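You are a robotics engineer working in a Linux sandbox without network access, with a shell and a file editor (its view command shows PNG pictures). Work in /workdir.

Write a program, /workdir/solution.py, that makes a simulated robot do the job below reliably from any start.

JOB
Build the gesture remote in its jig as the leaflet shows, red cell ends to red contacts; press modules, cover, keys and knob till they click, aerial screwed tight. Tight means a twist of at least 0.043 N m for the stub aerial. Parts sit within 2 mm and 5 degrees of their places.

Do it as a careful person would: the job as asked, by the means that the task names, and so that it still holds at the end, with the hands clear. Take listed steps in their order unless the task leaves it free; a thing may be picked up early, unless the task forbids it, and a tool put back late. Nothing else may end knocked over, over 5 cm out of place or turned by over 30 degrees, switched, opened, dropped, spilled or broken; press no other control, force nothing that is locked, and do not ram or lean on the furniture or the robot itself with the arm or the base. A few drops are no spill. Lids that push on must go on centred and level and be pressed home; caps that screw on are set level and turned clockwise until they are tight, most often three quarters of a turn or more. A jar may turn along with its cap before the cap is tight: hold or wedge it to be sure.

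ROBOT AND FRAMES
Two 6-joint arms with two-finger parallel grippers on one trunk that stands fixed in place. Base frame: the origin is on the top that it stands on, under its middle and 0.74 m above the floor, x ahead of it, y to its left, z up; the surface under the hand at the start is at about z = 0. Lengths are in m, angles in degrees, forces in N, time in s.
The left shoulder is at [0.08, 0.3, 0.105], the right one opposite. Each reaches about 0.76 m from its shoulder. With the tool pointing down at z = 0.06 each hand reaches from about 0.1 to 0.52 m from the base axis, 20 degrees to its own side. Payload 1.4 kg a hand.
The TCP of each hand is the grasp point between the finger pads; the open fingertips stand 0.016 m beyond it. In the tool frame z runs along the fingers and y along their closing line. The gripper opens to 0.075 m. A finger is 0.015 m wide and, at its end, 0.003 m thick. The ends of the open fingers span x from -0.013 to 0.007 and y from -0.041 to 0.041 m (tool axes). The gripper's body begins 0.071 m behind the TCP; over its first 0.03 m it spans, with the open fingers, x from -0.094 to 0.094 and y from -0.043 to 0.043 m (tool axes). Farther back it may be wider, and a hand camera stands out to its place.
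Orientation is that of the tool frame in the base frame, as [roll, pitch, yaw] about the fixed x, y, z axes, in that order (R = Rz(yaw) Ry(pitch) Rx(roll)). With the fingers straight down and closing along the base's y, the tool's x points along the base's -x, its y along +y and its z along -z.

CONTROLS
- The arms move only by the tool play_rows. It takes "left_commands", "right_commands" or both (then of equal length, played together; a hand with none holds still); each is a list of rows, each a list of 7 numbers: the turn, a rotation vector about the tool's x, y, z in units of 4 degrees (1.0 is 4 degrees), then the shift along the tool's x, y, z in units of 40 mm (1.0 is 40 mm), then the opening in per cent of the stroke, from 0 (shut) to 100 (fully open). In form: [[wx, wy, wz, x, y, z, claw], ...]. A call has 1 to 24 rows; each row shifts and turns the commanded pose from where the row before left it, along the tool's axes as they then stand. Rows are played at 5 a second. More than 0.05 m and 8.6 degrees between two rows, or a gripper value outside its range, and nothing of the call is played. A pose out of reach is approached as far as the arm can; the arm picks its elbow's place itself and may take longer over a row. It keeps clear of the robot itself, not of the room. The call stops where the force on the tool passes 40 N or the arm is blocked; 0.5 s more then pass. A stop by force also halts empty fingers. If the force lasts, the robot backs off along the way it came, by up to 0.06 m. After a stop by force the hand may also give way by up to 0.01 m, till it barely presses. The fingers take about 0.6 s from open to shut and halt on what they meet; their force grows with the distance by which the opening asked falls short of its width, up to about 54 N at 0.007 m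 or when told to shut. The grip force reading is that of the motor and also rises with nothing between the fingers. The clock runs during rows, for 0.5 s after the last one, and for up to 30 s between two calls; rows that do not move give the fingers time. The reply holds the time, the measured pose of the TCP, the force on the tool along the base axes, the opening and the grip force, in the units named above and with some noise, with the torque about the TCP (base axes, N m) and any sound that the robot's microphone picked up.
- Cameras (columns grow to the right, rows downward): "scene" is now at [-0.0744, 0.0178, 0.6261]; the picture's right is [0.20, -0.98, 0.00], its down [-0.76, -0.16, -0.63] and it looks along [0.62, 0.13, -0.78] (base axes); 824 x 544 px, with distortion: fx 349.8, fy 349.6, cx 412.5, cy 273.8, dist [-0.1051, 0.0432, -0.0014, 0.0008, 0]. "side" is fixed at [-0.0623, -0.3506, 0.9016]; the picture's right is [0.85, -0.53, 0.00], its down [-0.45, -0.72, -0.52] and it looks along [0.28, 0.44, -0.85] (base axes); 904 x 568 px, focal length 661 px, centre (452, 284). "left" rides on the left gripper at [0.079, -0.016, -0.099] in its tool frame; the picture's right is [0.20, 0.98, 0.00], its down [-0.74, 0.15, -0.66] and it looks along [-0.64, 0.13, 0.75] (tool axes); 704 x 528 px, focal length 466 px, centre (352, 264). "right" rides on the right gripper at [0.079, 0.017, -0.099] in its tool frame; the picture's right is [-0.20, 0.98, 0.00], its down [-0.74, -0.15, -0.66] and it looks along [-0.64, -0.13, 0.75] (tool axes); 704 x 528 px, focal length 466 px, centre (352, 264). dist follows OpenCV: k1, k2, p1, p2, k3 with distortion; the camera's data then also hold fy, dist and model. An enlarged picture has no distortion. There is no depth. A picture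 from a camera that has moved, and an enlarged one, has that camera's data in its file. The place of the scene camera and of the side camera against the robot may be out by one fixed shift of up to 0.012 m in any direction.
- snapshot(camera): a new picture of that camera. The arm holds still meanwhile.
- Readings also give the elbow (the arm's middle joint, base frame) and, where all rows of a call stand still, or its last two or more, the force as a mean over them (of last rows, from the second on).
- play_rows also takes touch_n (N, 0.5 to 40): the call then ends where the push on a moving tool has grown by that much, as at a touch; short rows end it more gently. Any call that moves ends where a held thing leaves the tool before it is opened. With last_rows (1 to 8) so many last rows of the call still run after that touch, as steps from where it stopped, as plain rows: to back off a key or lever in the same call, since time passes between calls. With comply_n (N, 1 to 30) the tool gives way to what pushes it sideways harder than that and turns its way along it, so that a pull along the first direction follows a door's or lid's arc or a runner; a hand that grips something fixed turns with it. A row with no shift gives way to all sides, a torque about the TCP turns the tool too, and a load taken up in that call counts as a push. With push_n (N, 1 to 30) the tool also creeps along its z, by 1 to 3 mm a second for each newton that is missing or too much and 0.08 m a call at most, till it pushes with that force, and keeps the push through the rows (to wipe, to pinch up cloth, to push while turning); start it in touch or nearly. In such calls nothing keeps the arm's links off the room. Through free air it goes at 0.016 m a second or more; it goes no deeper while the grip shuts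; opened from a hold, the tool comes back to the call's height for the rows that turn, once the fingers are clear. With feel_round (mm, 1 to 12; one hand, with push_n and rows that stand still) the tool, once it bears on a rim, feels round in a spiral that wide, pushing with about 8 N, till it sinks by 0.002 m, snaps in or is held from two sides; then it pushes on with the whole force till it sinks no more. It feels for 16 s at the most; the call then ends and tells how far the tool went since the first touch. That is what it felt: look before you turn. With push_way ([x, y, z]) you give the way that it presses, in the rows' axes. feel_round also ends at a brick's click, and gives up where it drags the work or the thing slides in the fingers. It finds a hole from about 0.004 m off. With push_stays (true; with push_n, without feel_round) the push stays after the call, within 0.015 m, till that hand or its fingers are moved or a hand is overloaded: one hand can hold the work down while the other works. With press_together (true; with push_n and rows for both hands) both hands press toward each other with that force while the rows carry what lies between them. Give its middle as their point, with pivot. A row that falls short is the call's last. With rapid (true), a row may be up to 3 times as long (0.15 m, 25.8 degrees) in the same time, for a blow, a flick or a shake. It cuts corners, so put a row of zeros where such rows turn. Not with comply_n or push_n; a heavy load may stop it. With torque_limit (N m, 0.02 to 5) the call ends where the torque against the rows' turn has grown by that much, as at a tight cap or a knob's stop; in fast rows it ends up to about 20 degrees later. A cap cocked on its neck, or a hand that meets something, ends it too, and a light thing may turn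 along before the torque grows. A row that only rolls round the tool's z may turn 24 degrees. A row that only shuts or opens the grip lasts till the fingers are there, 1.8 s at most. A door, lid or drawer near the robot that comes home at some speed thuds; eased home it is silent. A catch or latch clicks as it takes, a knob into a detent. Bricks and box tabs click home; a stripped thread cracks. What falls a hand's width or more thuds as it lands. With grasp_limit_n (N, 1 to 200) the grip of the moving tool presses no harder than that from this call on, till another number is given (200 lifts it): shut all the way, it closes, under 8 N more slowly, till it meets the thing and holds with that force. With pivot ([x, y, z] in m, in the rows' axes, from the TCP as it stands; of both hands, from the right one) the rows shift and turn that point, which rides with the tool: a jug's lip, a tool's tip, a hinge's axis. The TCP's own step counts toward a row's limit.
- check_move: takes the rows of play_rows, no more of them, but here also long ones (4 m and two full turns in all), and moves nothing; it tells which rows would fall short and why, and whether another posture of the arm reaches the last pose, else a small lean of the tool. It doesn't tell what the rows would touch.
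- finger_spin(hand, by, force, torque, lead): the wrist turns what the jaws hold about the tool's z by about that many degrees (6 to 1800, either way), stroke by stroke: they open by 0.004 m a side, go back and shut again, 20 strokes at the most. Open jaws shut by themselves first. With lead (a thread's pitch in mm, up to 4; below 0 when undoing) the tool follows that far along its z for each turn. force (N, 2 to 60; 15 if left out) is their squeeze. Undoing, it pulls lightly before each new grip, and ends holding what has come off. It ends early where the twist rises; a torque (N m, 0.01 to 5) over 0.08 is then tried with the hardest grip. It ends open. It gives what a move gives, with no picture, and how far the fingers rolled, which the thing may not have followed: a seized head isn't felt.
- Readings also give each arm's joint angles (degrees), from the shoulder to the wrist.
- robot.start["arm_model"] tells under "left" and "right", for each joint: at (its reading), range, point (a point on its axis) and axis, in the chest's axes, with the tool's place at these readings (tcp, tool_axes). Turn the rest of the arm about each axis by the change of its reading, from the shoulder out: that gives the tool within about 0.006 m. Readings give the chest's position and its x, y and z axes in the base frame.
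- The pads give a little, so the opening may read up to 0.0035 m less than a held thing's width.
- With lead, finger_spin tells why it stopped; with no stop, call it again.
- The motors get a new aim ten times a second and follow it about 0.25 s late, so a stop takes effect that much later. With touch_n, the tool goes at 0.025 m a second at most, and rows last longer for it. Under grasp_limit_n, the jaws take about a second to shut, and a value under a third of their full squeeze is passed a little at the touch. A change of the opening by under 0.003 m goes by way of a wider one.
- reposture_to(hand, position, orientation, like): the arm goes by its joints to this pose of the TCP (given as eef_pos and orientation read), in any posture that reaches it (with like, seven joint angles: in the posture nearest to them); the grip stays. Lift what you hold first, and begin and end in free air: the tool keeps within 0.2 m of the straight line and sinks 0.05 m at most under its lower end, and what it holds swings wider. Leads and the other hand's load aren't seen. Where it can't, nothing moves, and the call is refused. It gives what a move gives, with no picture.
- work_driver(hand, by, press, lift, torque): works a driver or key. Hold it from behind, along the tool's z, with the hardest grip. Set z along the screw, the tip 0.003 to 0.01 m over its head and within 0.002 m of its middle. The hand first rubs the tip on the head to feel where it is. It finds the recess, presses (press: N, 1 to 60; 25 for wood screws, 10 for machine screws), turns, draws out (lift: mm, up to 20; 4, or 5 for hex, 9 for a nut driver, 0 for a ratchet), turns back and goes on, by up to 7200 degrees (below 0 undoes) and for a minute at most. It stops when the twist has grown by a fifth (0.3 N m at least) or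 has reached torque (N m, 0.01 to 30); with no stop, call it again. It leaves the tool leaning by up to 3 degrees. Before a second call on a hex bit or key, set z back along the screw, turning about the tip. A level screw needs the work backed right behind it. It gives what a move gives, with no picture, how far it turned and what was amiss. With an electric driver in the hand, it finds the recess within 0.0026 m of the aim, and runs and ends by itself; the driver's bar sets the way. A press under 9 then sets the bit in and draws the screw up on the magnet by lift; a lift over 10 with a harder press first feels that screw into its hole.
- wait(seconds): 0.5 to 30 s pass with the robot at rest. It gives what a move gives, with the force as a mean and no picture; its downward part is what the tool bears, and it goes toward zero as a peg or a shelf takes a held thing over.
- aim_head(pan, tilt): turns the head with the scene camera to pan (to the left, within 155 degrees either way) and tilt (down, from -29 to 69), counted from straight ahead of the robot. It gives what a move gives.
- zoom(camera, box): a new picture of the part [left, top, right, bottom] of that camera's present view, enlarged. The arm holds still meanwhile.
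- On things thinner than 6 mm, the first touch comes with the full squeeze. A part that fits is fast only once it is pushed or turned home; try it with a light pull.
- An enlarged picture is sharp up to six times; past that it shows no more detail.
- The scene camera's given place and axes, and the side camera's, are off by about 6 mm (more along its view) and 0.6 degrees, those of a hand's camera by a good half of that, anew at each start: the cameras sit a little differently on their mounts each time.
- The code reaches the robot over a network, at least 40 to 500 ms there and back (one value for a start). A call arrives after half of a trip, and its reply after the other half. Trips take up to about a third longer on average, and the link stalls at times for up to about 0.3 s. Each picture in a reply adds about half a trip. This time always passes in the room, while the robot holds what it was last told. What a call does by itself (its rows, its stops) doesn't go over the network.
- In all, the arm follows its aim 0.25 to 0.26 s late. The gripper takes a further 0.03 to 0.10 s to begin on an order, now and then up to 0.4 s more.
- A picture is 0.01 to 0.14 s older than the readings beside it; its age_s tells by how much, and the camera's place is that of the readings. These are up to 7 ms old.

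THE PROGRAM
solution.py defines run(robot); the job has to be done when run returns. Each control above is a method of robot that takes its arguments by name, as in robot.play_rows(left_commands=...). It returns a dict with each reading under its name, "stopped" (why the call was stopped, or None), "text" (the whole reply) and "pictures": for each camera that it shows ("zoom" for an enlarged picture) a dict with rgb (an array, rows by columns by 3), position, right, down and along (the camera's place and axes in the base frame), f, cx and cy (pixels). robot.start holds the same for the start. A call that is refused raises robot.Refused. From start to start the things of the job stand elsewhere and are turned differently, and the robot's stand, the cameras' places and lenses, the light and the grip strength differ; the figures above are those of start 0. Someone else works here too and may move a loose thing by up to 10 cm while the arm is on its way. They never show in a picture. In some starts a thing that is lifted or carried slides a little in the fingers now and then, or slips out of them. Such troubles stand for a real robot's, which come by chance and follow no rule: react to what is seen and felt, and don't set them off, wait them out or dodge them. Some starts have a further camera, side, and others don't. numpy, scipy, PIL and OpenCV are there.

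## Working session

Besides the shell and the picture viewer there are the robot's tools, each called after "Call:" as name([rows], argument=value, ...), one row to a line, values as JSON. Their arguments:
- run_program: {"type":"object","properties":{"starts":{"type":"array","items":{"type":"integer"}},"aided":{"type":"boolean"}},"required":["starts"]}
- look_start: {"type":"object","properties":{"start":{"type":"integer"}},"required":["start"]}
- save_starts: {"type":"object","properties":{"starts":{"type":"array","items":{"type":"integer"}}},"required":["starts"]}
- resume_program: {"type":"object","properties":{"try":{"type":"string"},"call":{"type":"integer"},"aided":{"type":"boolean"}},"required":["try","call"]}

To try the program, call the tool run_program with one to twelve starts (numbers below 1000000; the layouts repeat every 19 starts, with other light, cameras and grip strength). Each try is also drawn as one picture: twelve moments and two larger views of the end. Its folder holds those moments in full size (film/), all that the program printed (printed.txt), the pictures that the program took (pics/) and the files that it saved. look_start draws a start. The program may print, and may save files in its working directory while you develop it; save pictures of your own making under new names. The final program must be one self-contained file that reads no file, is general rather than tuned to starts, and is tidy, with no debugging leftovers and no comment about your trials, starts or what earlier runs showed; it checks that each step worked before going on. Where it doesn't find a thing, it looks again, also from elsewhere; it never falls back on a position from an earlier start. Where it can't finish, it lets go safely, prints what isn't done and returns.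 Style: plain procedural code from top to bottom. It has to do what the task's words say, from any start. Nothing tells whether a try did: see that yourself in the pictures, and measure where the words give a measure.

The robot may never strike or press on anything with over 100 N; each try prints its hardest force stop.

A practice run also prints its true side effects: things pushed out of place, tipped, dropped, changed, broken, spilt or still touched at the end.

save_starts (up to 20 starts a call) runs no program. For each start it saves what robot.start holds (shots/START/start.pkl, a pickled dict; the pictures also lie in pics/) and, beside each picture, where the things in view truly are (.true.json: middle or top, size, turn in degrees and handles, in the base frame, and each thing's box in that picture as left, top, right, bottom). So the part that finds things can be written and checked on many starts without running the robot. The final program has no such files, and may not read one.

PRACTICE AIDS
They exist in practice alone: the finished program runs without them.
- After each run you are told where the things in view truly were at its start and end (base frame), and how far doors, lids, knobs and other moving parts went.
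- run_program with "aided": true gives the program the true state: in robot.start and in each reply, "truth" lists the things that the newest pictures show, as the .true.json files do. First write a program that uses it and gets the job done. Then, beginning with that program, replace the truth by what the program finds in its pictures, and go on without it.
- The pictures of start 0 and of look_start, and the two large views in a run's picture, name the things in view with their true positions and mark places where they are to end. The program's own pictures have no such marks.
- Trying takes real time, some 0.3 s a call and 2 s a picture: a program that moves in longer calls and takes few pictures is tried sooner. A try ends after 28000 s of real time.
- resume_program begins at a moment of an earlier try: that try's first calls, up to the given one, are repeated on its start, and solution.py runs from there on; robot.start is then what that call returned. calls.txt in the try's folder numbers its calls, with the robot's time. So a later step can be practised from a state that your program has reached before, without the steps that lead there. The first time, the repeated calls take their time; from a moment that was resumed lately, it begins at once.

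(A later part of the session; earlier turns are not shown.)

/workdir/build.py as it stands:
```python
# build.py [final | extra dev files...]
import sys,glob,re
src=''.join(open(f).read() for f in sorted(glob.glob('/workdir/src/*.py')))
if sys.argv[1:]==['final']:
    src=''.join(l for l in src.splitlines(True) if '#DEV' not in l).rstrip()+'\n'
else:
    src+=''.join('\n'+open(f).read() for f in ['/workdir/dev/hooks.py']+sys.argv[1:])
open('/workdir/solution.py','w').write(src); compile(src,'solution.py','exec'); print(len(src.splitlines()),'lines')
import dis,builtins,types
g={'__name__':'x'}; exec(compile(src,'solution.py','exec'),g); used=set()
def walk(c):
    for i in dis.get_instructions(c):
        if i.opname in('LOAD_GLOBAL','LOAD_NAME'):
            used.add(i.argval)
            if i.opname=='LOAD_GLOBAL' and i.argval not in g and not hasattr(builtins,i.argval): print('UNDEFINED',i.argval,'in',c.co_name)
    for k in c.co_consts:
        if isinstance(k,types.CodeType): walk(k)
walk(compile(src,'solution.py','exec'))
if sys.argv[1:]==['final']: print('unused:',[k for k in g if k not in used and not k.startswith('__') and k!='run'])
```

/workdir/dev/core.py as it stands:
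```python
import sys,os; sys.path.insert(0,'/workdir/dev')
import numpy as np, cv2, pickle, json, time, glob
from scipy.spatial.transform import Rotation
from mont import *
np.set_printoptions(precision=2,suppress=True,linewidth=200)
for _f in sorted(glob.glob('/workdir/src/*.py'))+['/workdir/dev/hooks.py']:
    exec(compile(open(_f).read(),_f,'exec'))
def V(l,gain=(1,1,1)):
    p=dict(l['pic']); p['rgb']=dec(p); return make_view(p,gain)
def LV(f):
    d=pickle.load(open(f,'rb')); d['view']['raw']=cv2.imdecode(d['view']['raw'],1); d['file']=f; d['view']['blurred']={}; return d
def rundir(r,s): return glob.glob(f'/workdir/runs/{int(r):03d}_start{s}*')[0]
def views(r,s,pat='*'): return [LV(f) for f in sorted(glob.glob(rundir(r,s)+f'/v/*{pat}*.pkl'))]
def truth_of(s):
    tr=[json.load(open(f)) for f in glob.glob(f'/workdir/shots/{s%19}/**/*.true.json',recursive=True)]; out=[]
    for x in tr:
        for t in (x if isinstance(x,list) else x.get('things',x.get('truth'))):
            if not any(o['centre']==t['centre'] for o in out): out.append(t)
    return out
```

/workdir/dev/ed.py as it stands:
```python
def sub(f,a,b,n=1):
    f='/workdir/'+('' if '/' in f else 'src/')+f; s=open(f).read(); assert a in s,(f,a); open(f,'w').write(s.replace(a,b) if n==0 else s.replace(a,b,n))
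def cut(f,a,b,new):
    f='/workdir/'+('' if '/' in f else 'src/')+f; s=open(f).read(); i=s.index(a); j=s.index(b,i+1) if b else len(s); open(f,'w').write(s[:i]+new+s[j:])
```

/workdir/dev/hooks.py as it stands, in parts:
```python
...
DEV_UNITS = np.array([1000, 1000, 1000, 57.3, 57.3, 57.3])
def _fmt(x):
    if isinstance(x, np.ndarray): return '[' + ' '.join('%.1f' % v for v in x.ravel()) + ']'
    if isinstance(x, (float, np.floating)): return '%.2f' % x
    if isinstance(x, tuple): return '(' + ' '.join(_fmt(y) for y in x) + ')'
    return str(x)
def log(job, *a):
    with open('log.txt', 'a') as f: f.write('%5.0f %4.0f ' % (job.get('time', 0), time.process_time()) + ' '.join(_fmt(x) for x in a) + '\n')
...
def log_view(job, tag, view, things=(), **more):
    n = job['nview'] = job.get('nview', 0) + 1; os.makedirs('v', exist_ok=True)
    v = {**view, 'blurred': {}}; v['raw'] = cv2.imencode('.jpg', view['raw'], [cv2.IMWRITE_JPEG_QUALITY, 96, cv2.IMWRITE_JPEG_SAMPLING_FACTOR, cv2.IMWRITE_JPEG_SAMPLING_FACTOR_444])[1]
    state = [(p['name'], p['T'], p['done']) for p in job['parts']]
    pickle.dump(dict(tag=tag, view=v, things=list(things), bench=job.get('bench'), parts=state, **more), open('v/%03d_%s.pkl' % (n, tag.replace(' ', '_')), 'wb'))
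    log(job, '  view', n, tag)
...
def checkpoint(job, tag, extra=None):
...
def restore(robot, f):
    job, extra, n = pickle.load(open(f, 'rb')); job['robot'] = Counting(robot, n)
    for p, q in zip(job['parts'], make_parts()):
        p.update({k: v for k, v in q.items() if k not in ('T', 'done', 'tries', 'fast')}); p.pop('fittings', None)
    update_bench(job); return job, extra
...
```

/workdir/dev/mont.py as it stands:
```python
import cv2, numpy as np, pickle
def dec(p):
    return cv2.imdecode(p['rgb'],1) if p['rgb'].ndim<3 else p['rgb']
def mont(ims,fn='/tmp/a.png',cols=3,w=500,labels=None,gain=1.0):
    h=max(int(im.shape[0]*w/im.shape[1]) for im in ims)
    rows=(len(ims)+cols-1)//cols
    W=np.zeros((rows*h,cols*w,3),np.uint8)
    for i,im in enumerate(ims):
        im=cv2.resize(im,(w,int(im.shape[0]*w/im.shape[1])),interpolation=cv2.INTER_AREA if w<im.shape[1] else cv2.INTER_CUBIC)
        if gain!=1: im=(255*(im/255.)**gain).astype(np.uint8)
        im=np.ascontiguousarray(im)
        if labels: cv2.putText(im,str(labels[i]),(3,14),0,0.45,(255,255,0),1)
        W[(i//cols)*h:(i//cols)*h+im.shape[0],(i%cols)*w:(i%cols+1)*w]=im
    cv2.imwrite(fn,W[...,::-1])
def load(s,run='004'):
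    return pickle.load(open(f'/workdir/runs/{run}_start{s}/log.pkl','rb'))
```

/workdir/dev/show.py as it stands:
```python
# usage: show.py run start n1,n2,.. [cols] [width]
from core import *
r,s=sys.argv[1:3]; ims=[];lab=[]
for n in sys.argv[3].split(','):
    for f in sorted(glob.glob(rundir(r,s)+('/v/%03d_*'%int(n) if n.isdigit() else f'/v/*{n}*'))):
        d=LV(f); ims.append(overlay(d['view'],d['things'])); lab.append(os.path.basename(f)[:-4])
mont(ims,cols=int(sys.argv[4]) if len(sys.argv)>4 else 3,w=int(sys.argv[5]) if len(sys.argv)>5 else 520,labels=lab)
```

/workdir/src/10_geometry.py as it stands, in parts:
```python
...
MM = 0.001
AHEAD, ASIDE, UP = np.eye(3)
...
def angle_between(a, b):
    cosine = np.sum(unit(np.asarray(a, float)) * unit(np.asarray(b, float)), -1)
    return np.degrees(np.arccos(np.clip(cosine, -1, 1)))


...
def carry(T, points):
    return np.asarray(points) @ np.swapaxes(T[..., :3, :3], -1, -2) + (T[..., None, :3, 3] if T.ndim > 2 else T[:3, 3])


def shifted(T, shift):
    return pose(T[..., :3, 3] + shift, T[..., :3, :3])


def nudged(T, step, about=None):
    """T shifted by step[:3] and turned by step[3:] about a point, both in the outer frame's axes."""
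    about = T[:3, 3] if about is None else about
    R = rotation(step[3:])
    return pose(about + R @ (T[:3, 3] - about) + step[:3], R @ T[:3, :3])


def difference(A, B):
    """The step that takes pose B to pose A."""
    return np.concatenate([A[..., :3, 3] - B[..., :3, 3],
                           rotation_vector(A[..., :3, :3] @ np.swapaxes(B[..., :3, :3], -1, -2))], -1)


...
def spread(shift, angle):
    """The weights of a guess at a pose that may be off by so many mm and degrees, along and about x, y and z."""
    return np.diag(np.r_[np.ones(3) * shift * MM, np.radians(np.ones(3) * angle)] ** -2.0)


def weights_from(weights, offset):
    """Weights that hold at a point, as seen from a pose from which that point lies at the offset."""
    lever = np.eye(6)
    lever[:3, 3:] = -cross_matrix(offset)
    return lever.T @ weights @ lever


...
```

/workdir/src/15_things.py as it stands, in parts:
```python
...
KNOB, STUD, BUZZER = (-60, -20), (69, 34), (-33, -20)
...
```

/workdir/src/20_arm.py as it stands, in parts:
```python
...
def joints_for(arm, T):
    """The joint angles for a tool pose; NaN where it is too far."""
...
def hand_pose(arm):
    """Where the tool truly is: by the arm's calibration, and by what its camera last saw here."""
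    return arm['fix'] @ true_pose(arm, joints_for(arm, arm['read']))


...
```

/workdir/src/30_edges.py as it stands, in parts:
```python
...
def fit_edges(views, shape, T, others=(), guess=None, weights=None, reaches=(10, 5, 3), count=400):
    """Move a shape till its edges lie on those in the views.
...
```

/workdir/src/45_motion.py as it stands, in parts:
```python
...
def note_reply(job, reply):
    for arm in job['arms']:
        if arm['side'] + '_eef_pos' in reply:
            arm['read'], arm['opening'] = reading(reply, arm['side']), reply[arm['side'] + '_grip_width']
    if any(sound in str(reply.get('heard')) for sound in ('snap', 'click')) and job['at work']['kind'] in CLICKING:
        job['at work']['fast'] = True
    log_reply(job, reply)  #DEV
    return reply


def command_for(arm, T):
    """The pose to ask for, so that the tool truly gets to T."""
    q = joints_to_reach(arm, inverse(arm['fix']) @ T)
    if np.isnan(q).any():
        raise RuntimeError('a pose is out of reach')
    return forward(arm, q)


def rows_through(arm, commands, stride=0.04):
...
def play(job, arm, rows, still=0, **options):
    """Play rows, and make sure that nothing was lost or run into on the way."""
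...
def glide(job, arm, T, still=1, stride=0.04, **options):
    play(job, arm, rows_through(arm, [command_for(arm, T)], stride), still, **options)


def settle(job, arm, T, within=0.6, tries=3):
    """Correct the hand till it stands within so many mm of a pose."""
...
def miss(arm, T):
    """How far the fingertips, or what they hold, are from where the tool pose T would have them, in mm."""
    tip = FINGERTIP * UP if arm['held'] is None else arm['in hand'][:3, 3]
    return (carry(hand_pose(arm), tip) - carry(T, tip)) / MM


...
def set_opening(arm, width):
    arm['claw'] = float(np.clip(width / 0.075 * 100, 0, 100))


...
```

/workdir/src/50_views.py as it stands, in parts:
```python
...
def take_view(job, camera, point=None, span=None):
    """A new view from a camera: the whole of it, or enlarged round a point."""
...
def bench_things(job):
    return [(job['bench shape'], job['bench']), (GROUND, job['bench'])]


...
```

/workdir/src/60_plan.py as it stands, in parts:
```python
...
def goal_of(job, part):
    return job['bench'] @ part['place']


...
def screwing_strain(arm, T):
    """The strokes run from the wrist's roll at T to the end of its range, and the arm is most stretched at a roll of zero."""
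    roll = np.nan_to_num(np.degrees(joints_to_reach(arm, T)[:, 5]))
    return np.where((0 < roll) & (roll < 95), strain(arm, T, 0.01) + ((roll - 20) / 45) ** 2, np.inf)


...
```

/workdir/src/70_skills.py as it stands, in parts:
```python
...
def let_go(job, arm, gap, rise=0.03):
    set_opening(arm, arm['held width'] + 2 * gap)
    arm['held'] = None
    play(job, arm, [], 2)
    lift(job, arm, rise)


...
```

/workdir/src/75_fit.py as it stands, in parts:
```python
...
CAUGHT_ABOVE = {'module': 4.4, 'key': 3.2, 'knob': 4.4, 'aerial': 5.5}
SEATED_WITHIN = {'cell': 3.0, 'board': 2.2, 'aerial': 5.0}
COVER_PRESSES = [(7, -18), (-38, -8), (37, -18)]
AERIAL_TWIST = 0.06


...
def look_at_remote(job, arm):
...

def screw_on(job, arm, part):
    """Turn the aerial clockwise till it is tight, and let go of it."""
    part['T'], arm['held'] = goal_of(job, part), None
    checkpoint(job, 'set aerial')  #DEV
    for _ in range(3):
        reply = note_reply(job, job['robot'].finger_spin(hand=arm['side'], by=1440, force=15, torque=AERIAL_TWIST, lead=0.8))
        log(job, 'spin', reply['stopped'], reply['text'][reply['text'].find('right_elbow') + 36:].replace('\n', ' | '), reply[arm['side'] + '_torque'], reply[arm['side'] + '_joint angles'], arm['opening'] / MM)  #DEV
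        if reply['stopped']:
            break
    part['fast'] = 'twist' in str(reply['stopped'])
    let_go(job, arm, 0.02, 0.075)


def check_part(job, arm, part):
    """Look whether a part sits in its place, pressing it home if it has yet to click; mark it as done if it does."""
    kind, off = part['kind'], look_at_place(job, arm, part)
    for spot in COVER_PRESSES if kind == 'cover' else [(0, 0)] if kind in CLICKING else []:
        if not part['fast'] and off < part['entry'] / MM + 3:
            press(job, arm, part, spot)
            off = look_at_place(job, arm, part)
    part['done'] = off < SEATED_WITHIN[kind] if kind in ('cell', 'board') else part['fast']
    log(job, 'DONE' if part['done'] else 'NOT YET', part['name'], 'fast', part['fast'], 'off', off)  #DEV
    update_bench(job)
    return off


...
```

```bash
cd /workdir; for s in 37 27 4 0; do echo == $s; grep -h "spin\|ERR\|DONE\|NOT YET\|lowered aerial \[\|pushed\|stroke" runs/017_start$s/log.txt | grep -v "view" | cut -c1-420 | tail -n 14; done
```

```text
== 37
  340   46 lowered aerial [0.4 0.2 4.7]
  342   46 pushed 4 [1.2 0.5 1.1] False
  377   46   reply 216 the arm has no room for the strokes {'fingers rolled': 7.0, 'strokes': 3} F [0.5 -0.6 -0.2] [-0.4 -0.2 1.1]
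  377   46 spin the arm has no room for the strokes ] | chest position: [-0.0001, 0.0, 0.105] | chest axes: [[1.0, 0.0, 0.0], [0.0, 1.0, 0.0], [0.0, 0.0, 1.0]] | head pan, tilt: [-25.6, 54.9] | fingers rolled: 7.0 | strokes: 3 | stopped: the arm has no room for the strokes [-0.02, 0.07, 0.03] [37.5, 29.3, 0.0, 75.3, 71.9, 91.1, 117.5] 12.70
  381   47 NOT YET aerial fast False off 2.67
  388   47 NOT YET aerial fast False off 2.61
  407   47   reply 233 the arm has no room for the strokes {'fingers rolled': 31.0, 'strokes': 2} F [-0.9 -0.4 -0.9] [5.5 4.7 1.1]
  407   47 spin the arm has no room for the strokes ] | chest position: [-0.0001, 0.0, 0.105] | chest axes: [[1.0, 0.0, 0.0], [0.0, 1.0, 0.0], [0.0, 0.0, 1.0]] | head pan, tilt: [-25.6, 54.9] | fingers rolled: 31.0 | strokes: 2 | stopped: the arm has no room for the strokes [0.02, -0.01, 0.01] [36.7, 34.5, 0.0, 68.1, 77.0, 89.5, 106.4] 12.00
  411   48 NOT YET aerial fast False off 1.84
  416   48 NOT YET aerial fast False off 2.56
  434   48   reply 247 the arm has no room for the strokes {'fingers rolled': 31.0, 'strokes': 2} F [0.3 0.2 -0.2] [6.0 5.9 1.5]
  434   48 spin the arm has no room for the strokes chest position: [-0.0001, 0.0, 0.105] | chest axes: [[1.0, 0.0, 0.0], [0.0, 1.0, 0.0], [0.0, 0.0, 1.0]] | head pan, tilt: [-25.6, 54.9] | fingers rolled: 31.0 | strokes: 2 | stopped: the arm has no room for the strokes [-0.04, 0.0, 0.07] [37.0, 34.2, 0.0, 67.9, 77.2, 90.1, 107.3] 12.20
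  439   48 NOT YET aerial fast False off 1.77
  439   48 ERR 251 gave up on the aerial 
== 27
  233   43 DONE cover fast True off 0.50
  320   47 lowered aerial [-0.2 -0.4 2.9]
  323   47 pushed 4 [-0.0 -0.4 3.0] False
  359   47   reply 186 the arm has no room for the strokes {'fingers rolled': 9.0, 'strokes': 3} F [-0.4 0.6 -0.6] [4.7 2.1 2.2]
  359   47 spin the arm has no room for the strokes 1] | chest position: [-0.0, 0.0, 0.105] | chest axes: [[1.0, 0.0, 0.0], [0.0, 1.0, 0.0], [0.0, 0.0, 1.0]] | head pan, tilt: [1.6, 55.1] | fingers rolled: 9.0 | strokes: 3 | stopped: the arm has no room for the strokes [-0.02, -0.07, 0.03] [30.2, 28.7, 0.0, 76.4, 76.2, 89.4, 103.3] 12.30
  363   48 NOT YET aerial fast False off 1.73
  368   49 NOT YET aerial fast False off 2.75
  411   49   reply 201 the arm has no room for the strokes {'fingers rolled': 10.0, 'strokes': 3} F [0.3 -0.4 0.1] [-0.8 -0.8 0.4]
  411   49 spin the arm has no room for the strokes 9] | chest position: [-0.0, 0.0, 0.105] | chest axes: [[1.0, 0.0, 0.0], [0.0, 1.0, 0.0], [0.0, 0.0, 1.0]] | head pan, tilt: [1.6, 55.1] | fingers rolled: 10.0 | strokes: 3 | stopped: the arm has no room for the strokes [0.0, -0.06, 0.03] [30.2, 28.2, 0.0, 77.2, 77.4, 88.4, 116.8] 12.40
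  416   49 NOT YET aerial fast False off 1.60
  422   50 NOT YET aerial fast False off 2.60
  441   50   reply 216 the twist at the wrist rose to the torque asked for {'fingers rolled': 8.0, 'strokes': 2} F [-0.1 -0.6 -0.1] [-6.8 -3.5 -1.6]
  441   50 spin the twist at the wrist rose to the torque asked for ] | chest position: [-0.0, 0.0, 0.105] | chest axes: [[1.0, 0.0, 0.0], [0.0, 1.0, 0.0], [0.0, 0.0, 1.0]] | head pan, tilt: [1.6, 55.1] | fingers rolled: 8.0 | strokes: 2 | stopped: the twist at the wrist rose to the torque asked for [-0.02, 0.01, -0.08] [30.7, 37.4, 0.0, 61.7, 82.5, 89.3, 57.2] 20.10
  446   50 DONE aerial fast True off 3.20
== 4
  152   36 NOT YET board fast False off 7.99
  168   37 NOT YET board fast False off 6.50
  197   39 pushed 4 [0.2 -1.9 -2.4] False
  200   40 DONE board fast False off 1.17
  236   41 pushed 7 [0.1 -0.0 2.6] False
  238   41 pushed 11 [-0.1 -0.4 1.9] False
  240   41 pushed 16 [-0.1 -1.0 1.2] False
  306   43 NOT YET cover fast False off 2.65
  333   44 DONE cover fast True off 0.50
  419   48 lowered aerial [0.6 -0.7 2.3]
  421   48 pushed 4 [0.5 -0.7 2.6] False
  433   48   reply 284 the twist at the wrist rose to the torque asked for {'fingers rolled': 8.0, 'strokes': 2} F [-0.2 0.4 0.5] [-2.2 -0.9 -1.9]
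  433   48 spin the twist at the wrist rose to the torque asked for ] | chest position: [0.0002, 0.0001, 0.105] | chest axes: [[1.0, 0.0, 0.0], [0.0, 1.0, 0.0], [0.0, 0.0, 1.0]] | head pan, tilt: [26.2, 55.0] | fingers rolled: 8.0 | strokes: 2 | stopped: the twist at the wrist rose to the torque asked for [0.01, 0.02, -0.07] [28.2, 31.8, 0.0, 71.3, 75.6, 90.9, 26.9] 20.00
  437   48 DONE aerial fast True off 2.61
== 0
  564   48 NOT YET aerial fast False off 1.15
  569   49 NOT YET aerial fast False off 2.82
  604   49   reply 358 the arm has no room for the strokes {'fingers rolled': 63.0, 'strokes': 4} F [2.8 -4.7 2.4] [0.2 -0.1 0.6]
  604   49 spin the arm has no room for the strokes ] | chest position: [-0.0001, -0.0, 0.1053] | chest axes: [[1.0, 0.0, 0.0], [0.0, 1.0, 0.0], [0.0, 0.0, 1.0]] | head pan, tilt: [13.5, 55.0] | fingers rolled: 63.0 | strokes: 4 | stopped: the arm has no room for the strokes [-0.04, -0.01, 0.04] [39.2, 21.0, 0.0, 87.7, 70.6, 89.6, -112.6] 12.30
  609   49 NOT YET aerial fast False off 0.61
  614   50 NOT YET aerial fast False off 2.84
  663   50   reply 372 the arm has no room for the strokes {'fingers rolled': 45.0, 'strokes': 4} F [-1.3 2.1 -0.3] [0.3 0.1 0.3]
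  663   50 spin the arm has no room for the strokes ] | chest position: [-0.0001, -0.0, 0.1053] | chest axes: [[1.0, 0.0, 0.0], [0.0, 1.0, 0.0], [0.0, 0.0, 1.0]] | head pan, tilt: [13.5, 55.0] | fingers rolled: 45.0 | strokes: 4 | stopped: the arm has no room for the strokes [-0.04, -0.03, 0.05] [39.9, 22.7, 0.0, 85.0, 70.6, 90.0, -96.6] 12.00
  667   50 NOT YET aerial fast False off 1.17
  673   51 NOT YET aerial fast False off 2.42
  709   51   reply 387 the arm has no room for the strokes {'fingers rolled': 63.0, 'strokes': 4} F [2.1 -0.6 1.3] [-0.4 0.1 -0.5]
  709   51 spin the arm has no room for the strokes ] | chest position: [-0.0001, -0.0, 0.1053] | chest axes: [[1.0, 0.0, 0.0], [0.0, 1.0, 0.0], [0.0, 0.0, 1.0]] | head pan, tilt: [13.5, 55.0] | fingers rolled: 63.0 | strokes: 4 | stopped: the arm has no room for the strokes [-0.1, -0.02, 0.04] [39.2, 23.3, 0.0, 83.8, 72.7, 89.1, -102.8] 12.30
  713   51 NOT YET aerial fast False off 1.18
  713   51 ERR 391 gave up on the aerial 
```

```bash
cd /workdir; cat > dev/t21.py <<'EOF'
from core import *
for s in (37,27,4,0):
    for f in sorted(glob.glob(rundir(17,s)+'/cp/*set_aerial*')):
        job,_,n=pickle.load(open(f,'rb'))
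        for arm in job['arms']:
            if arm['parked'] is None: print(s,n,arm['side'],np.degrees(joints_for(arm,arm['read'])).round(1), 'open',arm['opening'], 'tilt read', angle_between(arm['read'][:3,2],-UP).round(1))
EOF
python dev/t21.py; for s in 37 27 4 0; do echo == $s; grep -h " spin " runs/017_start$s/log.txt | sed 's/chest position.*head pan[^|]*|//' | cut -c1-260; done; python - <<'EOF'
import pickle
st=pickle.load(open('shots/1/start.pkl','rb'))
for h in ('left','right'): print(h, st['arm_model'][h]['axis'], st['arm_model'][h]['at'])
EOF
```

```text
37 215 right [37.4 39.7 58.1 79.1  0.9 63.8] open 0.012 tilt read 3.3
37 232 right [36.7 43.2 53.  83.3 -0.4 64. ] open 0.0267 tilt read 0.6
37 246 right [37.1 43.7 52.  84.   0.1 64. ] open 0.0269 tilt read 0.3
27 185 right [31.3 38.5 60.7 82.2 -0.7 48.5] open 0.0118 tilt read 1.5
27 200 right [31.1 40.1 58.3 83.8 -1.1 47.7] open 0.0273 tilt read 2.5
27 215 right [31.4 39.7 58.5 83.3 -0.9 47.9] open 0.0266 tilt read 1.8
4 283 right [29.4 32.7 70.1 75.9  1.1 17.2] open 0.0117 tilt read 1.7
0 343 left [-35.2  31.5  71.7  73.5   1.9  24.2] open 0.012 tilt read 3.8
0 357 left [-35.6  34.1  67.7  77.1   0.9  22.8] open 0.027 tilt read 1.5
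0 371 left [-35.5  33.6  68.1  77.    1.1  23. ] open 0.0265 tilt read 1.7
0 386 left [-35.3  34.4  66.8  77.9   1.4  22.9] open 0.0275 tilt read 1.7
== 37
  377   46 spin the arm has no room for the strokes ] |  fingers rolled: 7.0 | strokes: 3 | stopped: the arm has no room for the strokes [-0.02, 0.07, 0.03] [37.5, 29.3, 0.0, 75.3, 71.9, 91.1, 117.5] 12.70
  407   47 spin the arm has no room for the strokes ] |  fingers rolled: 31.0 | strokes: 2 | stopped: the arm has no room for the strokes [0.02, -0.01, 0.01] [36.7, 34.5, 0.0, 68.1, 77.0, 89.5, 106.4] 12.00
  434   48 spin the arm has no room for the strokes  fingers rolled: 31.0 | strokes: 2 | stopped: the arm has no room for the strokes [-0.04, 0.0, 0.07] [37.0, 34.2, 0.0, 67.9, 77.2, 90.1, 107.3] 12.20
== 27
  359   47 spin the arm has no room for the strokes 1] |  fingers rolled: 9.0 | strokes: 3 | stopped: the arm has no room for the strokes [-0.02, -0.07, 0.03] [30.2, 28.7, 0.0, 76.4, 76.2, 89.4, 103.3] 12.30
  411   49 spin the arm has no room for the strokes 9] |  fingers rolled: 10.0 | strokes: 3 | stopped: the arm has no room for the strokes [0.0, -0.06, 0.03] [30.2, 28.2, 0.0, 77.2, 77.4, 88.4, 116.8] 12.40
  441   50 spin the twist at the wrist rose to the torque asked for ] |  fingers rolled: 8.0 | strokes: 2 | stopped: the twist at the wrist rose to the torque asked for [-0.02, 0.01, -0.08] [30.7, 37.4, 0.0, 61.7, 82.5, 89.3, 57.2] 20.10
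== 4
  433   48 spin the twist at the wrist rose to the torque asked for ] |  fingers rolled: 8.0 | strokes: 2 | stopped: the twist at the wrist rose to the torque asked for [0.01, 0.02, -0.07] [28.2, 31.8, 0.0, 71.3, 75.6, 90.9, 26.9] 20.00
== 0
  559   48 spin the arm has no room for the strokes ] |  fingers rolled: 63.0 | strokes: 4 | stopped: the arm has no room for the strokes [-0.03, 0.04, 0.07] [38.7, 20.6, 0.0, 88.5, 68.5, 88.5, -105.7] 12.30
  604   49 spin the arm has no room for the strokes ] |  fingers rolled: 63.0 | strokes: 4 | stopped: the arm has no room for the strokes [-0.04, -0.01, 0.04] [39.2, 21.0, 0.0, 87.7, 70.6, 89.6, -112.6] 12.30
  663   50 spin the arm has no room for the strokes ] |  fingers rolled: 45.0 | strokes: 4 | stopped: the arm has no room for the strokes [-0.04, -0.03, 0.05] [39.9, 22.7, 0.0, 85.0, 70.6, 90.0, -96.6] 12.00
  709   51 spin the arm has no room for the strokes ] |  fingers rolled: 63.0 | strokes: 4 | stopped: the arm has no room for the strokes [-0.1, -0.02, 0.04] [39.2, 23.3, 0.0, 83.8, 72.7, 89.1, -102.8] 12.30
left [[0.0, 0.0, -1.0], [0.0048, 1.0, 0.0], [0.0, 0.0, 0.0], [0.0048, 1.0, 0.0], [0.0048, 1.0, 0.0], [1.0, -0.0048, 0.0076], [-0.0076, 0.0078, 0.9999]] [0.28, 24.79, 0.0, 72.9, 81.87, 89.55, 0.81]
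right [[0.0, 0.0, 1.0], [-0.0043, 1.0, 0.0], [0.0, 0.0, 0.0], [-0.0043, 1.0, 0.0], [-0.0043, 1.0, 0.0], [-1.0, -0.0043, -0.0066], [0.0066, 0.0066, -1.0]] [0.25, 24.85, 0.0, 72.9, 81.87, 89.63, 0.64]
```

```bash
cd /workdir; for s in 37 27 4 0; do echo == $s; python - <<EOF
import json
t=json.load(open('runs/017_start$s/end_truth.json'))
print([x['name'] for x in t]) if $s==37 else None
for x in t:
    if 'aer' in x['name'] or 'cover' in x['name']: print(x)
EOF
grep -h "truth aerial" runs/017_start$s/log.txt | cut -c1-200; done; cat runs/017_start4/printed.txt | tail -5; ls runs/017_start4 runs/017_start4/film
```

```text
== 37
['red-tipped cell', 'red-tipped cell', 'red-tipped cell', 'main board', 'tilt module', 'screen module', 'radio module', 'buzzer', 'remote cover', 'blue key cap', 'purple key cap', 'yellow key cap', 'green key cap', 'red key cap', 'white key cap', 'speed knob']
{'name': 'remote cover', 'centre': [0.35, 0.06, 0.049], 'size': [0.168, 0.104, 0.036], 'yaw': -90.0, 'tilt': 0, 'foot_top_z': [0.032, 0.067]}
== 27
{'name': 'remote cover', 'centre': [0.35, 0.01, 0.049], 'size': [0.168, 0.104, 0.036], 'yaw': -90.0, 'tilt': 0, 'foot_top_z': [0.032, 0.067]}
== 4
{'name': 'remote cover', 'centre': [0.35, -0.04, 0.049], 'size': [0.168, 0.104, 0.036], 'yaw': -90.0, 'tilt': 0, 'foot_top_z': [0.032, 0.067]}
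== 0
{'name': 'remote cover', 'centre': [0.351, 0.16, 0.049], 'size': [0.168, 0.104, 0.036], 'yaw': -90.0, 'tilt': 0, 'foot_top_z': [0.032, 0.067]}
Not fitted: cell, cell, cell, screen module, tilt module, radio module, buzzer, blue key, purple key, yellow key, green key, red key, white key, knob.
runs/017_start4:
calls.txt
cp
end_truth.json
end_zoom.jpg
film
film.png
log.txt
pics
printed.txt
solution.py
v

runs/017_start4/film:
00_0s.png
01_13s.png
02_36s.png
03_59s.png
04_89s.png
05_116s.png
06_145s.png
07_184s.png
08_231s.png
09_289s.png
10_358s.png
11_446s.png
```

```bash
cd /workdir; cat > dev/x_spin.py <<'EOF'
def run(robot):
    def show(tag, r):
        z = robot.snapshot(camera='right')
        t = [x for x in z.get('truth', []) if 'aer' in x['name']]
        extra = {k: v for k, v in r.items() if not k.startswith(('left_', 'right_', 'chest', 'head', 'text', 'pictures', 'truth', 'stopped'))}
        print(tag, r['stopped'], extra, 'q', r['right_joint angles'], 'p', r['right_eef_pos'], 'w', r['right_grip_width'], 'Tz', r['right_torque'][2],
              [(x['centre'], x['yaw'], x['tilt'], {k: v for k, v in x.items() if k not in ('name', 'centre', 'yaw', 'tilt', 'size', 'box', 'foot_top_z')}) for x in t])
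    show('start', robot.wait(seconds=0.5))
    for kw in [dict(by=30), dict(by=90), dict(by=90, lead=0.8), dict(by=270, lead=0.8), dict(by=360, lead=0.8, torque=0.15), dict(by=360, lead=0.8, torque=0.06)]:
        show(str(kw), robot.finger_spin(hand='right', force=15, **kw))
EOF
python build.py dev/x_spin.py
```

```text
2275 lines
```

Call:
resume_program(try="017_start4", call=283, aided=true)

```text
start 4: the program ran to its end; ended at 519 s after 14 calls; force stops 0; side effects: rm aerial is still touched; picture: runs/018_start4/film.png
truly, at the start (base frame, m): red-tipped cell middle [0.168, 0.166, 0.007], turned -53.0 degrees; red-tipped cell middle [0.153, 0.23, 0.007], turned -31.0 degrees; red-tipped cell middle [0.155, 0.211, 0.007], turned 146.0 degrees; main board middle [0.44, 0.175, 0.043], turned -90.0 degrees; tilt module middle [0.185, -0.418, 0.006], turned 28.0 degrees; screen module middle [0.25, -0.398, 0.012], turned -46.0 degrees; radio module middle [0.16, 0.058, 0.007], turned -26.0 degrees; buzzer middle [0.218, 0.222, 0.025], turned -163.0 degrees; remote cover middle [0.347, -0.23, 0.036], turned 13.0 degrees; blue key cap middle [0.247, -0.101, 0.024], turned 139.0 degrees; purple key cap middle [0.175, -0.193, 0.006], turned -34.0 degrees; yellow key cap middle [0.188, -0.269, 0.006], turned -61.0 degrees; green key cap middle [0.345, -0.393, 0.006], turned 41.0 degrees; red key cap middle [0.483, -0.164, 0.024], turned -39.0 degrees; white key cap middle [0.255, -0.067, 0.024], turned 36.0 degrees; speed knob middle [0.192, -0.085, 0.008], turned -54.0 degrees
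truly, at the end (base frame, m): red-tipped cell middle [0.168, 0.166, 0.007], turned -53.0 degrees; red-tipped cell middle [0.153, 0.23, 0.007], turned -31.0 degrees; red-tipped cell middle [0.155, 0.211, 0.007], turned 146.0 degrees; main board middle [0.35, -0.039, 0.052], turned -90.0 degrees; tilt module middle [0.185, -0.418, 0.006], turned 28.0 degrees; screen module middle [0.25, -0.399, 0.012], turned -46.0 degrees; radio module middle [0.16, 0.058, 0.007], turned -26.0 degrees; buzzer middle [0.218, 0.222, 0.025], turned -163.0 degrees; remote cover middle [0.35, -0.04, 0.049], turned -90.0 degrees; blue key cap middle [0.247, -0.101, 0.024], turned 139.0 degrees; purple key cap middle [0.175, -0.193, 0.006], turned -34.0 degrees; yellow key cap middle [0.188, -0.269, 0.006], turned -61.0 degrees; green key cap middle [0.345, -0.393, 0.006], turned 41.0 degrees; red key cap middle [0.483, -0.164, 0.024], turned -39.0 degrees; white key cap middle [0.255, -0.067, 0.024], turned 36.0 degrees; speed knob middle [0.192, -0.085, 0.008], turned -54.0 degrees
start None {'time': 422.4} q [29.4, 32.8, 0.0, 70.0, 75.9, 91.1, 17.2] p [0.3851, -0.1055, 0.0899] w 0.0117 Tz 0.02 []
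{'by': 30} None {'time': 427.7, 'fingers rolled': 30.0, 'strokes': 1} q [26.8, 32.5, 0.0, 69.3, 77.5, 91.4, 44.1] p [0.3919, -0.1026, 0.0948] w 0.02 Tz 0.07 []
{'by': 90} the arm has no room for the strokes {'time': 457.8, 'fingers rolled': 65.0, 'strokes': 4} q [25.1, 19.4, 0.0, 88.9, 70.6, 91.1, 113.8] p [0.3894, -0.1046, 0.0936] w 0.0122 Tz 0.09 []
{'by': 90, 'lead': 0.8} the arm has no room for the strokes {'time': 480.9, 'fingers rolled': 3.0, 'strokes': 3} q [24.4, 18.7, 0.0, 90.8, 69.9, 90.8, 117.3] p [0.3893, -0.1102, 0.0893] w 0.0122 Tz 0.03 []
{'by': 270, 'lead': 0.8} the arm has no room for the strokes {'time': 503.4, 'fingers rolled': 3.0, 'strokes': 3} q [23.3, 18.9, 0.0, 91.5, 69.8, 90.3, 117.2] p [0.3899, -0.1164, 0.085] w 0.012 Tz 0.05 []
{'by': 360, 'lead': 0.8, 'torque': 0.15} the grip shut on nothing {'time': 517.2, 'fingers rolled': 0.0, 'strokes': 0} q [22.9, 19.2, 0.0, 91.7, 70.1, 90.8, 117.3] p [0.3892, -0.1209, 0.0815] w 0.0 Tz 0.02 []
{'by': 360, 'lead': 0.8, 'torque': 0.06} the jaws are shut, and hold nothing {'time': 519.4, 'fingers rolled': 0.0, 'strokes': 0} q [22.9, 19.2, 0.0, 91.7, 70.1, 90.8, 117.3] p [0.3892, -0.1209, 0.0815] w 0.0 Tz 0.03 []
```

```bash
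cd /workdir; ls runs/017_start4/v | tail -8; python dev/show.py 17 4 placed_aerial,lowered_aerial 2 600 2>&1 | tail -2; grep -o '"name": "[^"]*"' shots/4/pics/*scene*.true.json | sort | uniq -c | tail -22
```

```text
060_look_aerial.pkl
061_aim.pkl
062_hand_aerial.pkl
063_aim.pkl
064_hand_aerial.pkl
065_lowered_aerial.pkl
066_aim.pkl
067_placed_aerial.pkl
      1 "name": "blue key cap"
      1 "name": "buzzer"
      1 "name": "green key cap"
      1 "name": "main board"
      1 "name": "purple key cap"
      1 "name": "radio module"
      1 "name": "red key cap"
      3 "name": "red-tipped cell"
      1 "name": "remote cover"
      1 "name": "screen module"
      1 "name": "speed knob"
      1 "name": "tilt module"
      1 "name": "white key cap"
      1 "name": "yellow key cap"
```

View /tmp/a.png

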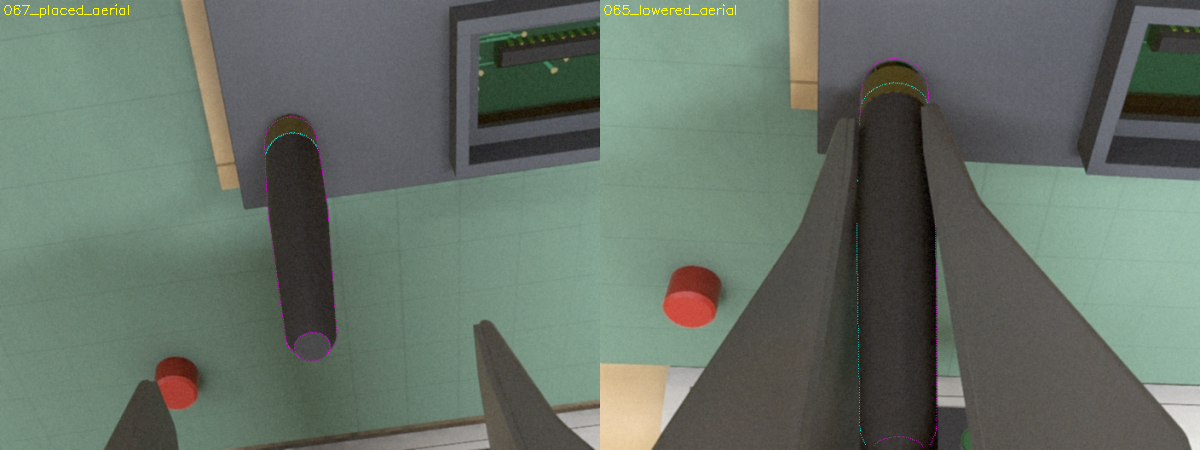

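```bash
cd /workdir; cat src/10_geometry.py | grep -A6 "^def nudged\|^def difference\|^def spread\|^def weights_from"; cat > dev/x_spin.py <<'EOF'
def swivel(job, arm, T, axis, angles, **options):
    poses = [nudged(T, np.r_[0, 0, -0.8 * MM * a / 360, 0, 0, -np.radians(a)], axis) for a in angles]
    rows = [[float(x) for x in row] + [arm['claw']] for row in rows_through(arm, [command_for(arm, P) for P in poses]) + [np.zeros(6)] * 2]
    return note_reply(job, job['robot'].play_rows(**{arm['side'] + '_commands': rows}, **options)), poses[-1]
def height(job, arm, part):
    look_at_remote(job, arm); goal = goal_of(job, part); shape = part['shape']
    view = take_view(job, arm['side'], carry(goal, [0, 0, 0.012]), 0.025); size = view['f'] / 0.15 * MM
    weights = weights_from(spread([0.5, 0.5, 3], [1, 1, 1]), np.zeros(3))
    T, share, _ = fit_edges([view], shape, shifted(goal, 1.5 * MM * UP), bench_things(job), goal, weights, [max(2, int(r * size)) for r in (2.5, 1.0, 0.5, 0.4)])
    log_view(job, 'foot', view, [(shape, T)])
    return (difference(T, goal) * DEV_UNITS).round(1).tolist(), round(share, 2)
def run(robot):
    job, _ = restore(robot, '/workdir/runs/017_start4/cp/0283_set_aerial.pkl')
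    arm, part = job['arms'][1], job['parts'][-1]
    axis = goal_of(job, part)[:3, 3]; T0 = hand_pose(arm); total = 0
    for k, force in enumerate([12] * 14 + [20, 30, 50]):
        arm['claw'] = 0.0; play(job, arm, [], 3, grasp_limit_n=force)
        T = hand_pose(arm); out = []
        for a in (0, 30, 60):
            r, P = swivel(job, arm, T, axis, a + np.arange(6, 31, 6))
            out.append((r['right_torque'][2], r['right_joint angles'][6], r['stopped'], r.get('heard')))
        print(k, force, r['right_gripper_force'], ' '.join('%.2f/%.0f%s' % (t, q, ' %s %s' % (s, h) if s or h else '') for t, q, s, h in out), 'F', r['right_wrist_force'], _fmt(miss(arm, P)), end=' ')
        set_opening(arm, 0.024); play(job, arm, [], 2)
        swivel(job, arm, T0, axis, np.arange(84, -7, -7))
        glide(job, arm, T0, 2); settle(job, arm, T0, 0.6, 2)
        print(height(job, arm, part))
        settle(job, arm, T0, 0.6, 1)
EOF
python build.py dev/x_spin.py
```

```text
def nudged(T, step, about=None):
    """T shifted by step[:3] and turned by step[3:] about a point, both in the outer frame's axes."""
    about = T[:3, 3] if about is None else about
    R = rotation(step[3:])
    return pose(about + R @ (T[:3, 3] - about) + step[:3], R @ T[:3, :3])


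def difference(A, B):
    """The step that takes pose B to pose A."""
    return np.concatenate([A[..., :3, 3] - B[..., :3, 3],
                           rotation_vector(A[..., :3, :3] @ np.swapaxes(B[..., :3, :3], -1, -2))], -1)


def apart(A, B):
--
def spread(shift, angle):
    """The weights of a guess at a pose that may be off by so many mm and degrees, along and about x, y and z."""
    return np.diag(np.r_[np.ones(3) * shift * MM, np.radians(np.ones(3) * angle)] ** -2.0)


def weights_from(weights, offset):
    """Weights that hold at a point, as seen from a pose from which that point lies at the offset."""
    lever = np.eye(6)
    lever[:3, 3:] = -cross_matrix(offset)
    return lever.T @ weights @ lever


2292 lines
```

Call:
resume_program(try="017_start4", call=283, aided=true)

```text
start 4: the program ran to its end; ended at 711 s after 194 calls; force stops 0; side effects: none; picture: runs/019_start4/film.png
truly, at the start (base frame, m): red-tipped cell middle [0.168, 0.166, 0.007], turned -53.0 degrees; red-tipped cell middle [0.153, 0.23, 0.007], turned -31.0 degrees; red-tipped cell middle [0.155, 0.211, 0.007], turned 146.0 degrees; main board middle [0.44, 0.175, 0.043], turned -90.0 degrees; tilt module middle [0.185, -0.418, 0.006], turned 28.0 degrees; screen module middle [0.25, -0.398, 0.012], turned -46.0 degrees; radio module middle [0.16, 0.058, 0.007], turned -26.0 degrees; buzzer middle [0.218, 0.222, 0.025], turned -163.0 degrees; remote cover middle [0.347, -0.23, 0.036], turned 13.0 degrees; blue key cap middle [0.247, -0.101, 0.024], turned 139.0 degrees; purple key cap middle [0.175, -0.193, 0.006], turned -34.0 degrees; yellow key cap middle [0.188, -0.269, 0.006], turned -61.0 degrees; green key cap middle [0.345,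 -0.393, 0.006], turned 41.0 degrees; red key cap middle [0.483, -0.164, 0.024], turned -39.0 degrees; white key cap middle [0.255, -0.067, 0.024], turned 36.0 degrees; speed knob middle [0.192, -0.085, 0.008], turned -54.0 degrees
truly, at the end (base frame, m): red-tipped cell middle [0.168, 0.166, 0.007], turned -53.0 degrees; red-tipped cell middle [0.153, 0.23, 0.007], turned -31.0 degrees; red-tipped cell middle [0.155, 0.211, 0.007], turned 146.0 degrees; main board middle [0.35, -0.04, 0.052], turned -91.0 degrees; tilt module middle [0.185, -0.418, 0.006], turned 28.0 degrees; screen module middle [0.25, -0.399, 0.012], turned -45.0 degrees; radio module middle [0.16, 0.058, 0.007], turned -26.0 degrees; buzzer middle [0.218, 0.222, 0.025], turned -163.0 degrees; remote cover middle [0.35, -0.04, 0.049], turned -90.0 degrees; blue key cap middle [0.247, -0.101, 0.024], turned 139.0 degrees; purple key cap middle [0.175, -0.193, 0.006], turned -34.0 degrees; yellow key cap middle [0.188, -0.269, 0.006], turned -61.0 degrees; green key cap middle [0.345, -0.393, 0.006], turned 41.0 degrees; red key cap middle [0.483, -0.164, 0.024], turned -39.0 degrees; white key cap middle [0.255, -0.067, 0.024], turned 36.0 degrees; speed knob middle [0.192, -0.085, 0.008], turned -54.0 degrees
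0 12 12.7 0.09/44 0.09/72 0.08/102 F [1.7, 1.1, 3.8] [0.7 -0.2 -0.1] ([-0.0, -0.0, 3.1, -0.2, 1.4, 0.2], np.float64(0.77))
1 12 15.4 0.06/43 0.10/72 0.04/102 F [4.3, 2.1, 2.2] [0.2 0.2 -0.2] ([-0.7, -0.3, 2.9, -0.2, 1.9, 0.1], np.float64(0.77))
2 12 15.0 0.10/44 0.09/73 0.06/102 F [6.3, 3.1, 0.0] [1.1 -0.8 -0.1] ([-0.8, -0.1, 2.8, -0.2, 2.0, 0.8], np.float64(0.77))
3 12 15.1 0.06/43 0.07/72 0.04/102 F [4.6, 1.9, 1.1] [0.6 -0.5 -0.6] ([-0.7, -0.4, 2.7, -0.2, 1.9, 0.8], np.float64(0.76))
4 12 15.2 0.04/43 0.04/73 0.07/102 F [5.8, 3.3, 0.8] [1.2 0.1 0.2] ([-0.8, -0.3, 2.5, -0.2, 1.8, 0.2], np.float64(0.75))
5 12 14.8 0.07/43 0.07/72 0.06/102 F [5.8, 3.7, -0.5] [1.6 -0.1 1.6] ([-0.5, -0.2, 2.2, -0.2, 1.7, 0.1], np.float64(0.75))
6 12 15.6 0.07/44 0.05/72 0.06/102 F [5.8, 2.0, 0.4] [0.4 0.1 0.1] ([-0.8, 0.0, 1.9, -0.2, 1.8, 0.1], np.float64(0.75))
7 12 15.4 0.03/43 0.05/73 0.04/103 F [4.7, 1.5, 2.5] [0.8 -0.1 -0.5] ([-0.8, 0.2, 1.7, -0.2, 1.9, -0.0], np.float64(0.78))
8 12 16.2 0.02/44 0.08/72 0.09/102 F [4.0, 1.9, 3.2] [0.2 -0.4 -0.2] ([-0.7, -0.3, 1.2, -0.2, 1.5, 0.2], np.float64(0.71))
9 12 15.7 0.04/44 0.10/72 0.08/102 F [6.3, 1.7, 4.0] [0.0 0.4 -0.2] ([-0.7, 0.2, 1.3, -0.2, 1.2, 0.1], np.float64(0.75))
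10 12 15.5 0.03/43 0.02/73 0.03/102 F [5.2, 1.7, 0.4] [0.9 -0.2 0.5] ([-0.7, -0.3, 1.1, -0.2, 1.3, 0.1], np.float64(0.76))
11 12 15.7 0.07/43 0.04/72 0.15/101 F [5.9, 2.6, 1.9] [0.8 -0.7 -0.2] ([-0.7, -0.3, 0.8, -0.2, 1.3, -0.1], np.float64(0.78))
12 12 10.0 0.12/43 0.14/72 0.08/103 F [4.6, 2.1, 0.0] [0.3 -0.1 0.7] ([-0.5, -0.3, 0.2, -0.2, 1.4, 0.0], np.float64(0.8))
13 12 9.4 0.17/44 0.12/73 0.08/103 F [3.5, 1.4, 1.2] [0.9 0.2 -0.4] ([-0.6, 0.1, 0.3, -0.0, 1.3, 0.2], np.float64(0.8))
14 20 18.3 0.23/42 0.20/73 0.19/103 F [5.4, 1.9, 2.4] [0.4 0.2 -0.6] ([-0.5, -0.3, 0.2, -0.1, 1.3, -0.0], np.float64(0.78))
15 30 30.0 0.28/42 0.32/72 0.26/104 F [5.5, 0.1, 3.8] [-0.3 -0.1 -0.6] ([-0.4, 0.2, 0.1, -0.1, 1.2, 0.0], np.float64(0.79))
16 50 52.8 0.40/42 0.43/72 0.27/103 F [7.1, 1.6, 0.5] [-0.2 -0.3 0.3] ([-0.4, -0.1, 0.2, -0.1, 1.3, 0.1], np.float64(0.79))
```

```bash
cd /workdir; python - <<'EOF'
import sys; sys.path.insert(0,'dev')
from ed import *
f='src/75_fit.py'
sub(f,"AERIAL_TWIST = 0.06\n","SCREW_GRIP, SCREW_PITCH, TIGHT_TWIST = 25, MM, 0.085\n")
sub(f,"'aerial': 5.0}","'aerial': 8.0}")
cut(f,"def screw_on(","def check_part(",'''def swivel(job, arm, T, first, last):
    """Turn the hand clockwise about the stud, from and to so many degrees past the pose T. Gives the twist at the end."""
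    stud = carry(job['bench'], np.r_[STUD, 0] * MM)
    angles = np.linspace(first, last, int(abs(last - first) / 7) + 2)[1:]
    poses = [nudged(T, -np.r_[SCREW_PITCH * angle / 360 * UP, np.radians(angle) * UP], stud) for angle in angles]
    play(job, arm, rows_through(arm, [command_for(arm, P) for P in poses]), 2)
    return arm['twist']


def gap_under(job, arm, part):
    """How far the aerial's foot stands above its seat, in mm."""
    look_at_remote(job, arm)
    goal = goal_of(job, part)
    view = take_view(job, arm['side'], carry(goal, 0.012 * UP), 0.025)
    reaches = [max(2, int(reach * view['f'] / 0.15 * MM)) for reach in (2.5, 1.0, 0.5, 0.4)]
    T, share, _ = fit_edges([view], part['shape'], shifted(goal, 1.5 * MM * UP), bench_things(job), goal,
                            spread([0.5, 0.5, 3], 1), reaches)
    log(job, 'gap under', share, difference(T, goal) * DEV_UNITS)  #DEV
    log_view(job, 'foot', view, [(part['shape'], T)])  #DEV
    return difference(T, goal)[2] / MM


def screw_on(job, arm, part):
    """Turn the aerial stroke by stroke till it is down and tight, and let go of it.

    The grip is so light that it slips before the thread can strip. The twist counts beyond what the open hand reads.
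    """
    part['T'], arm['held'], start, idle = goal_of(job, part), None, hand_pose(arm), []
    checkpoint(job, 'set aerial')  #DEV
    span = np.clip(110 - np.degrees(joints_for(arm, arm['read'])[5]), 20, 90)
    for _ in range(int(1500 / span)):
        arm['claw'] = 0.0
        play(job, arm, [], 3, grasp_limit_n=SCREW_GRIP)
        gripped, T = arm['opening'] > 0.6 * arm['held width'], hand_pose(arm)
        twist = np.mean([swivel(job, arm, T, first, first + span / 3) for first in np.arange(3) * span / 3])
        set_opening(arm, arm['held width'] + 0.012)
        play(job, arm, [], 2)
        swivel(job, arm, start, span, -6)
        idle.append(swivel(job, arm, start, -6, 0))
        settle(job, arm, start, 0.8, 2)
        log(job, 'spin', span, 'twist', twist, 'idle', idle[-1], np.median(idle), gripped, miss(arm, start))  #DEV
        part['fast'] = twist - np.median(idle) > TIGHT_TWIST and gap_under(job, arm, part) < 1.5
        if part['fast'] or not gripped:
            break
    let_go(job, arm, 0.02, 0.075)


''')
sub('src/45_motion.py',"""reply[arm['side'] + '_grip_width']
""","""reply[arm['side'] + '_grip_width']
            arm['twist'] = reply[arm['side'] + '_torque'][2]
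""")
sub('src/60_plan.py','"""The strokes run from the wrist\'s roll at T to the end of its range, and the arm is most stretched at a roll of zero."""','"""The strokes run from the wrist\'s roll at T toward the end of its range; the arm is most stretched at a roll of zero."""')
EOF
python build.py
free -m | head -2
```

```text
2299 lines
               total        used        free      shared  buff/cache   available
Mem:            3984         376        3564          13         269        3608
```

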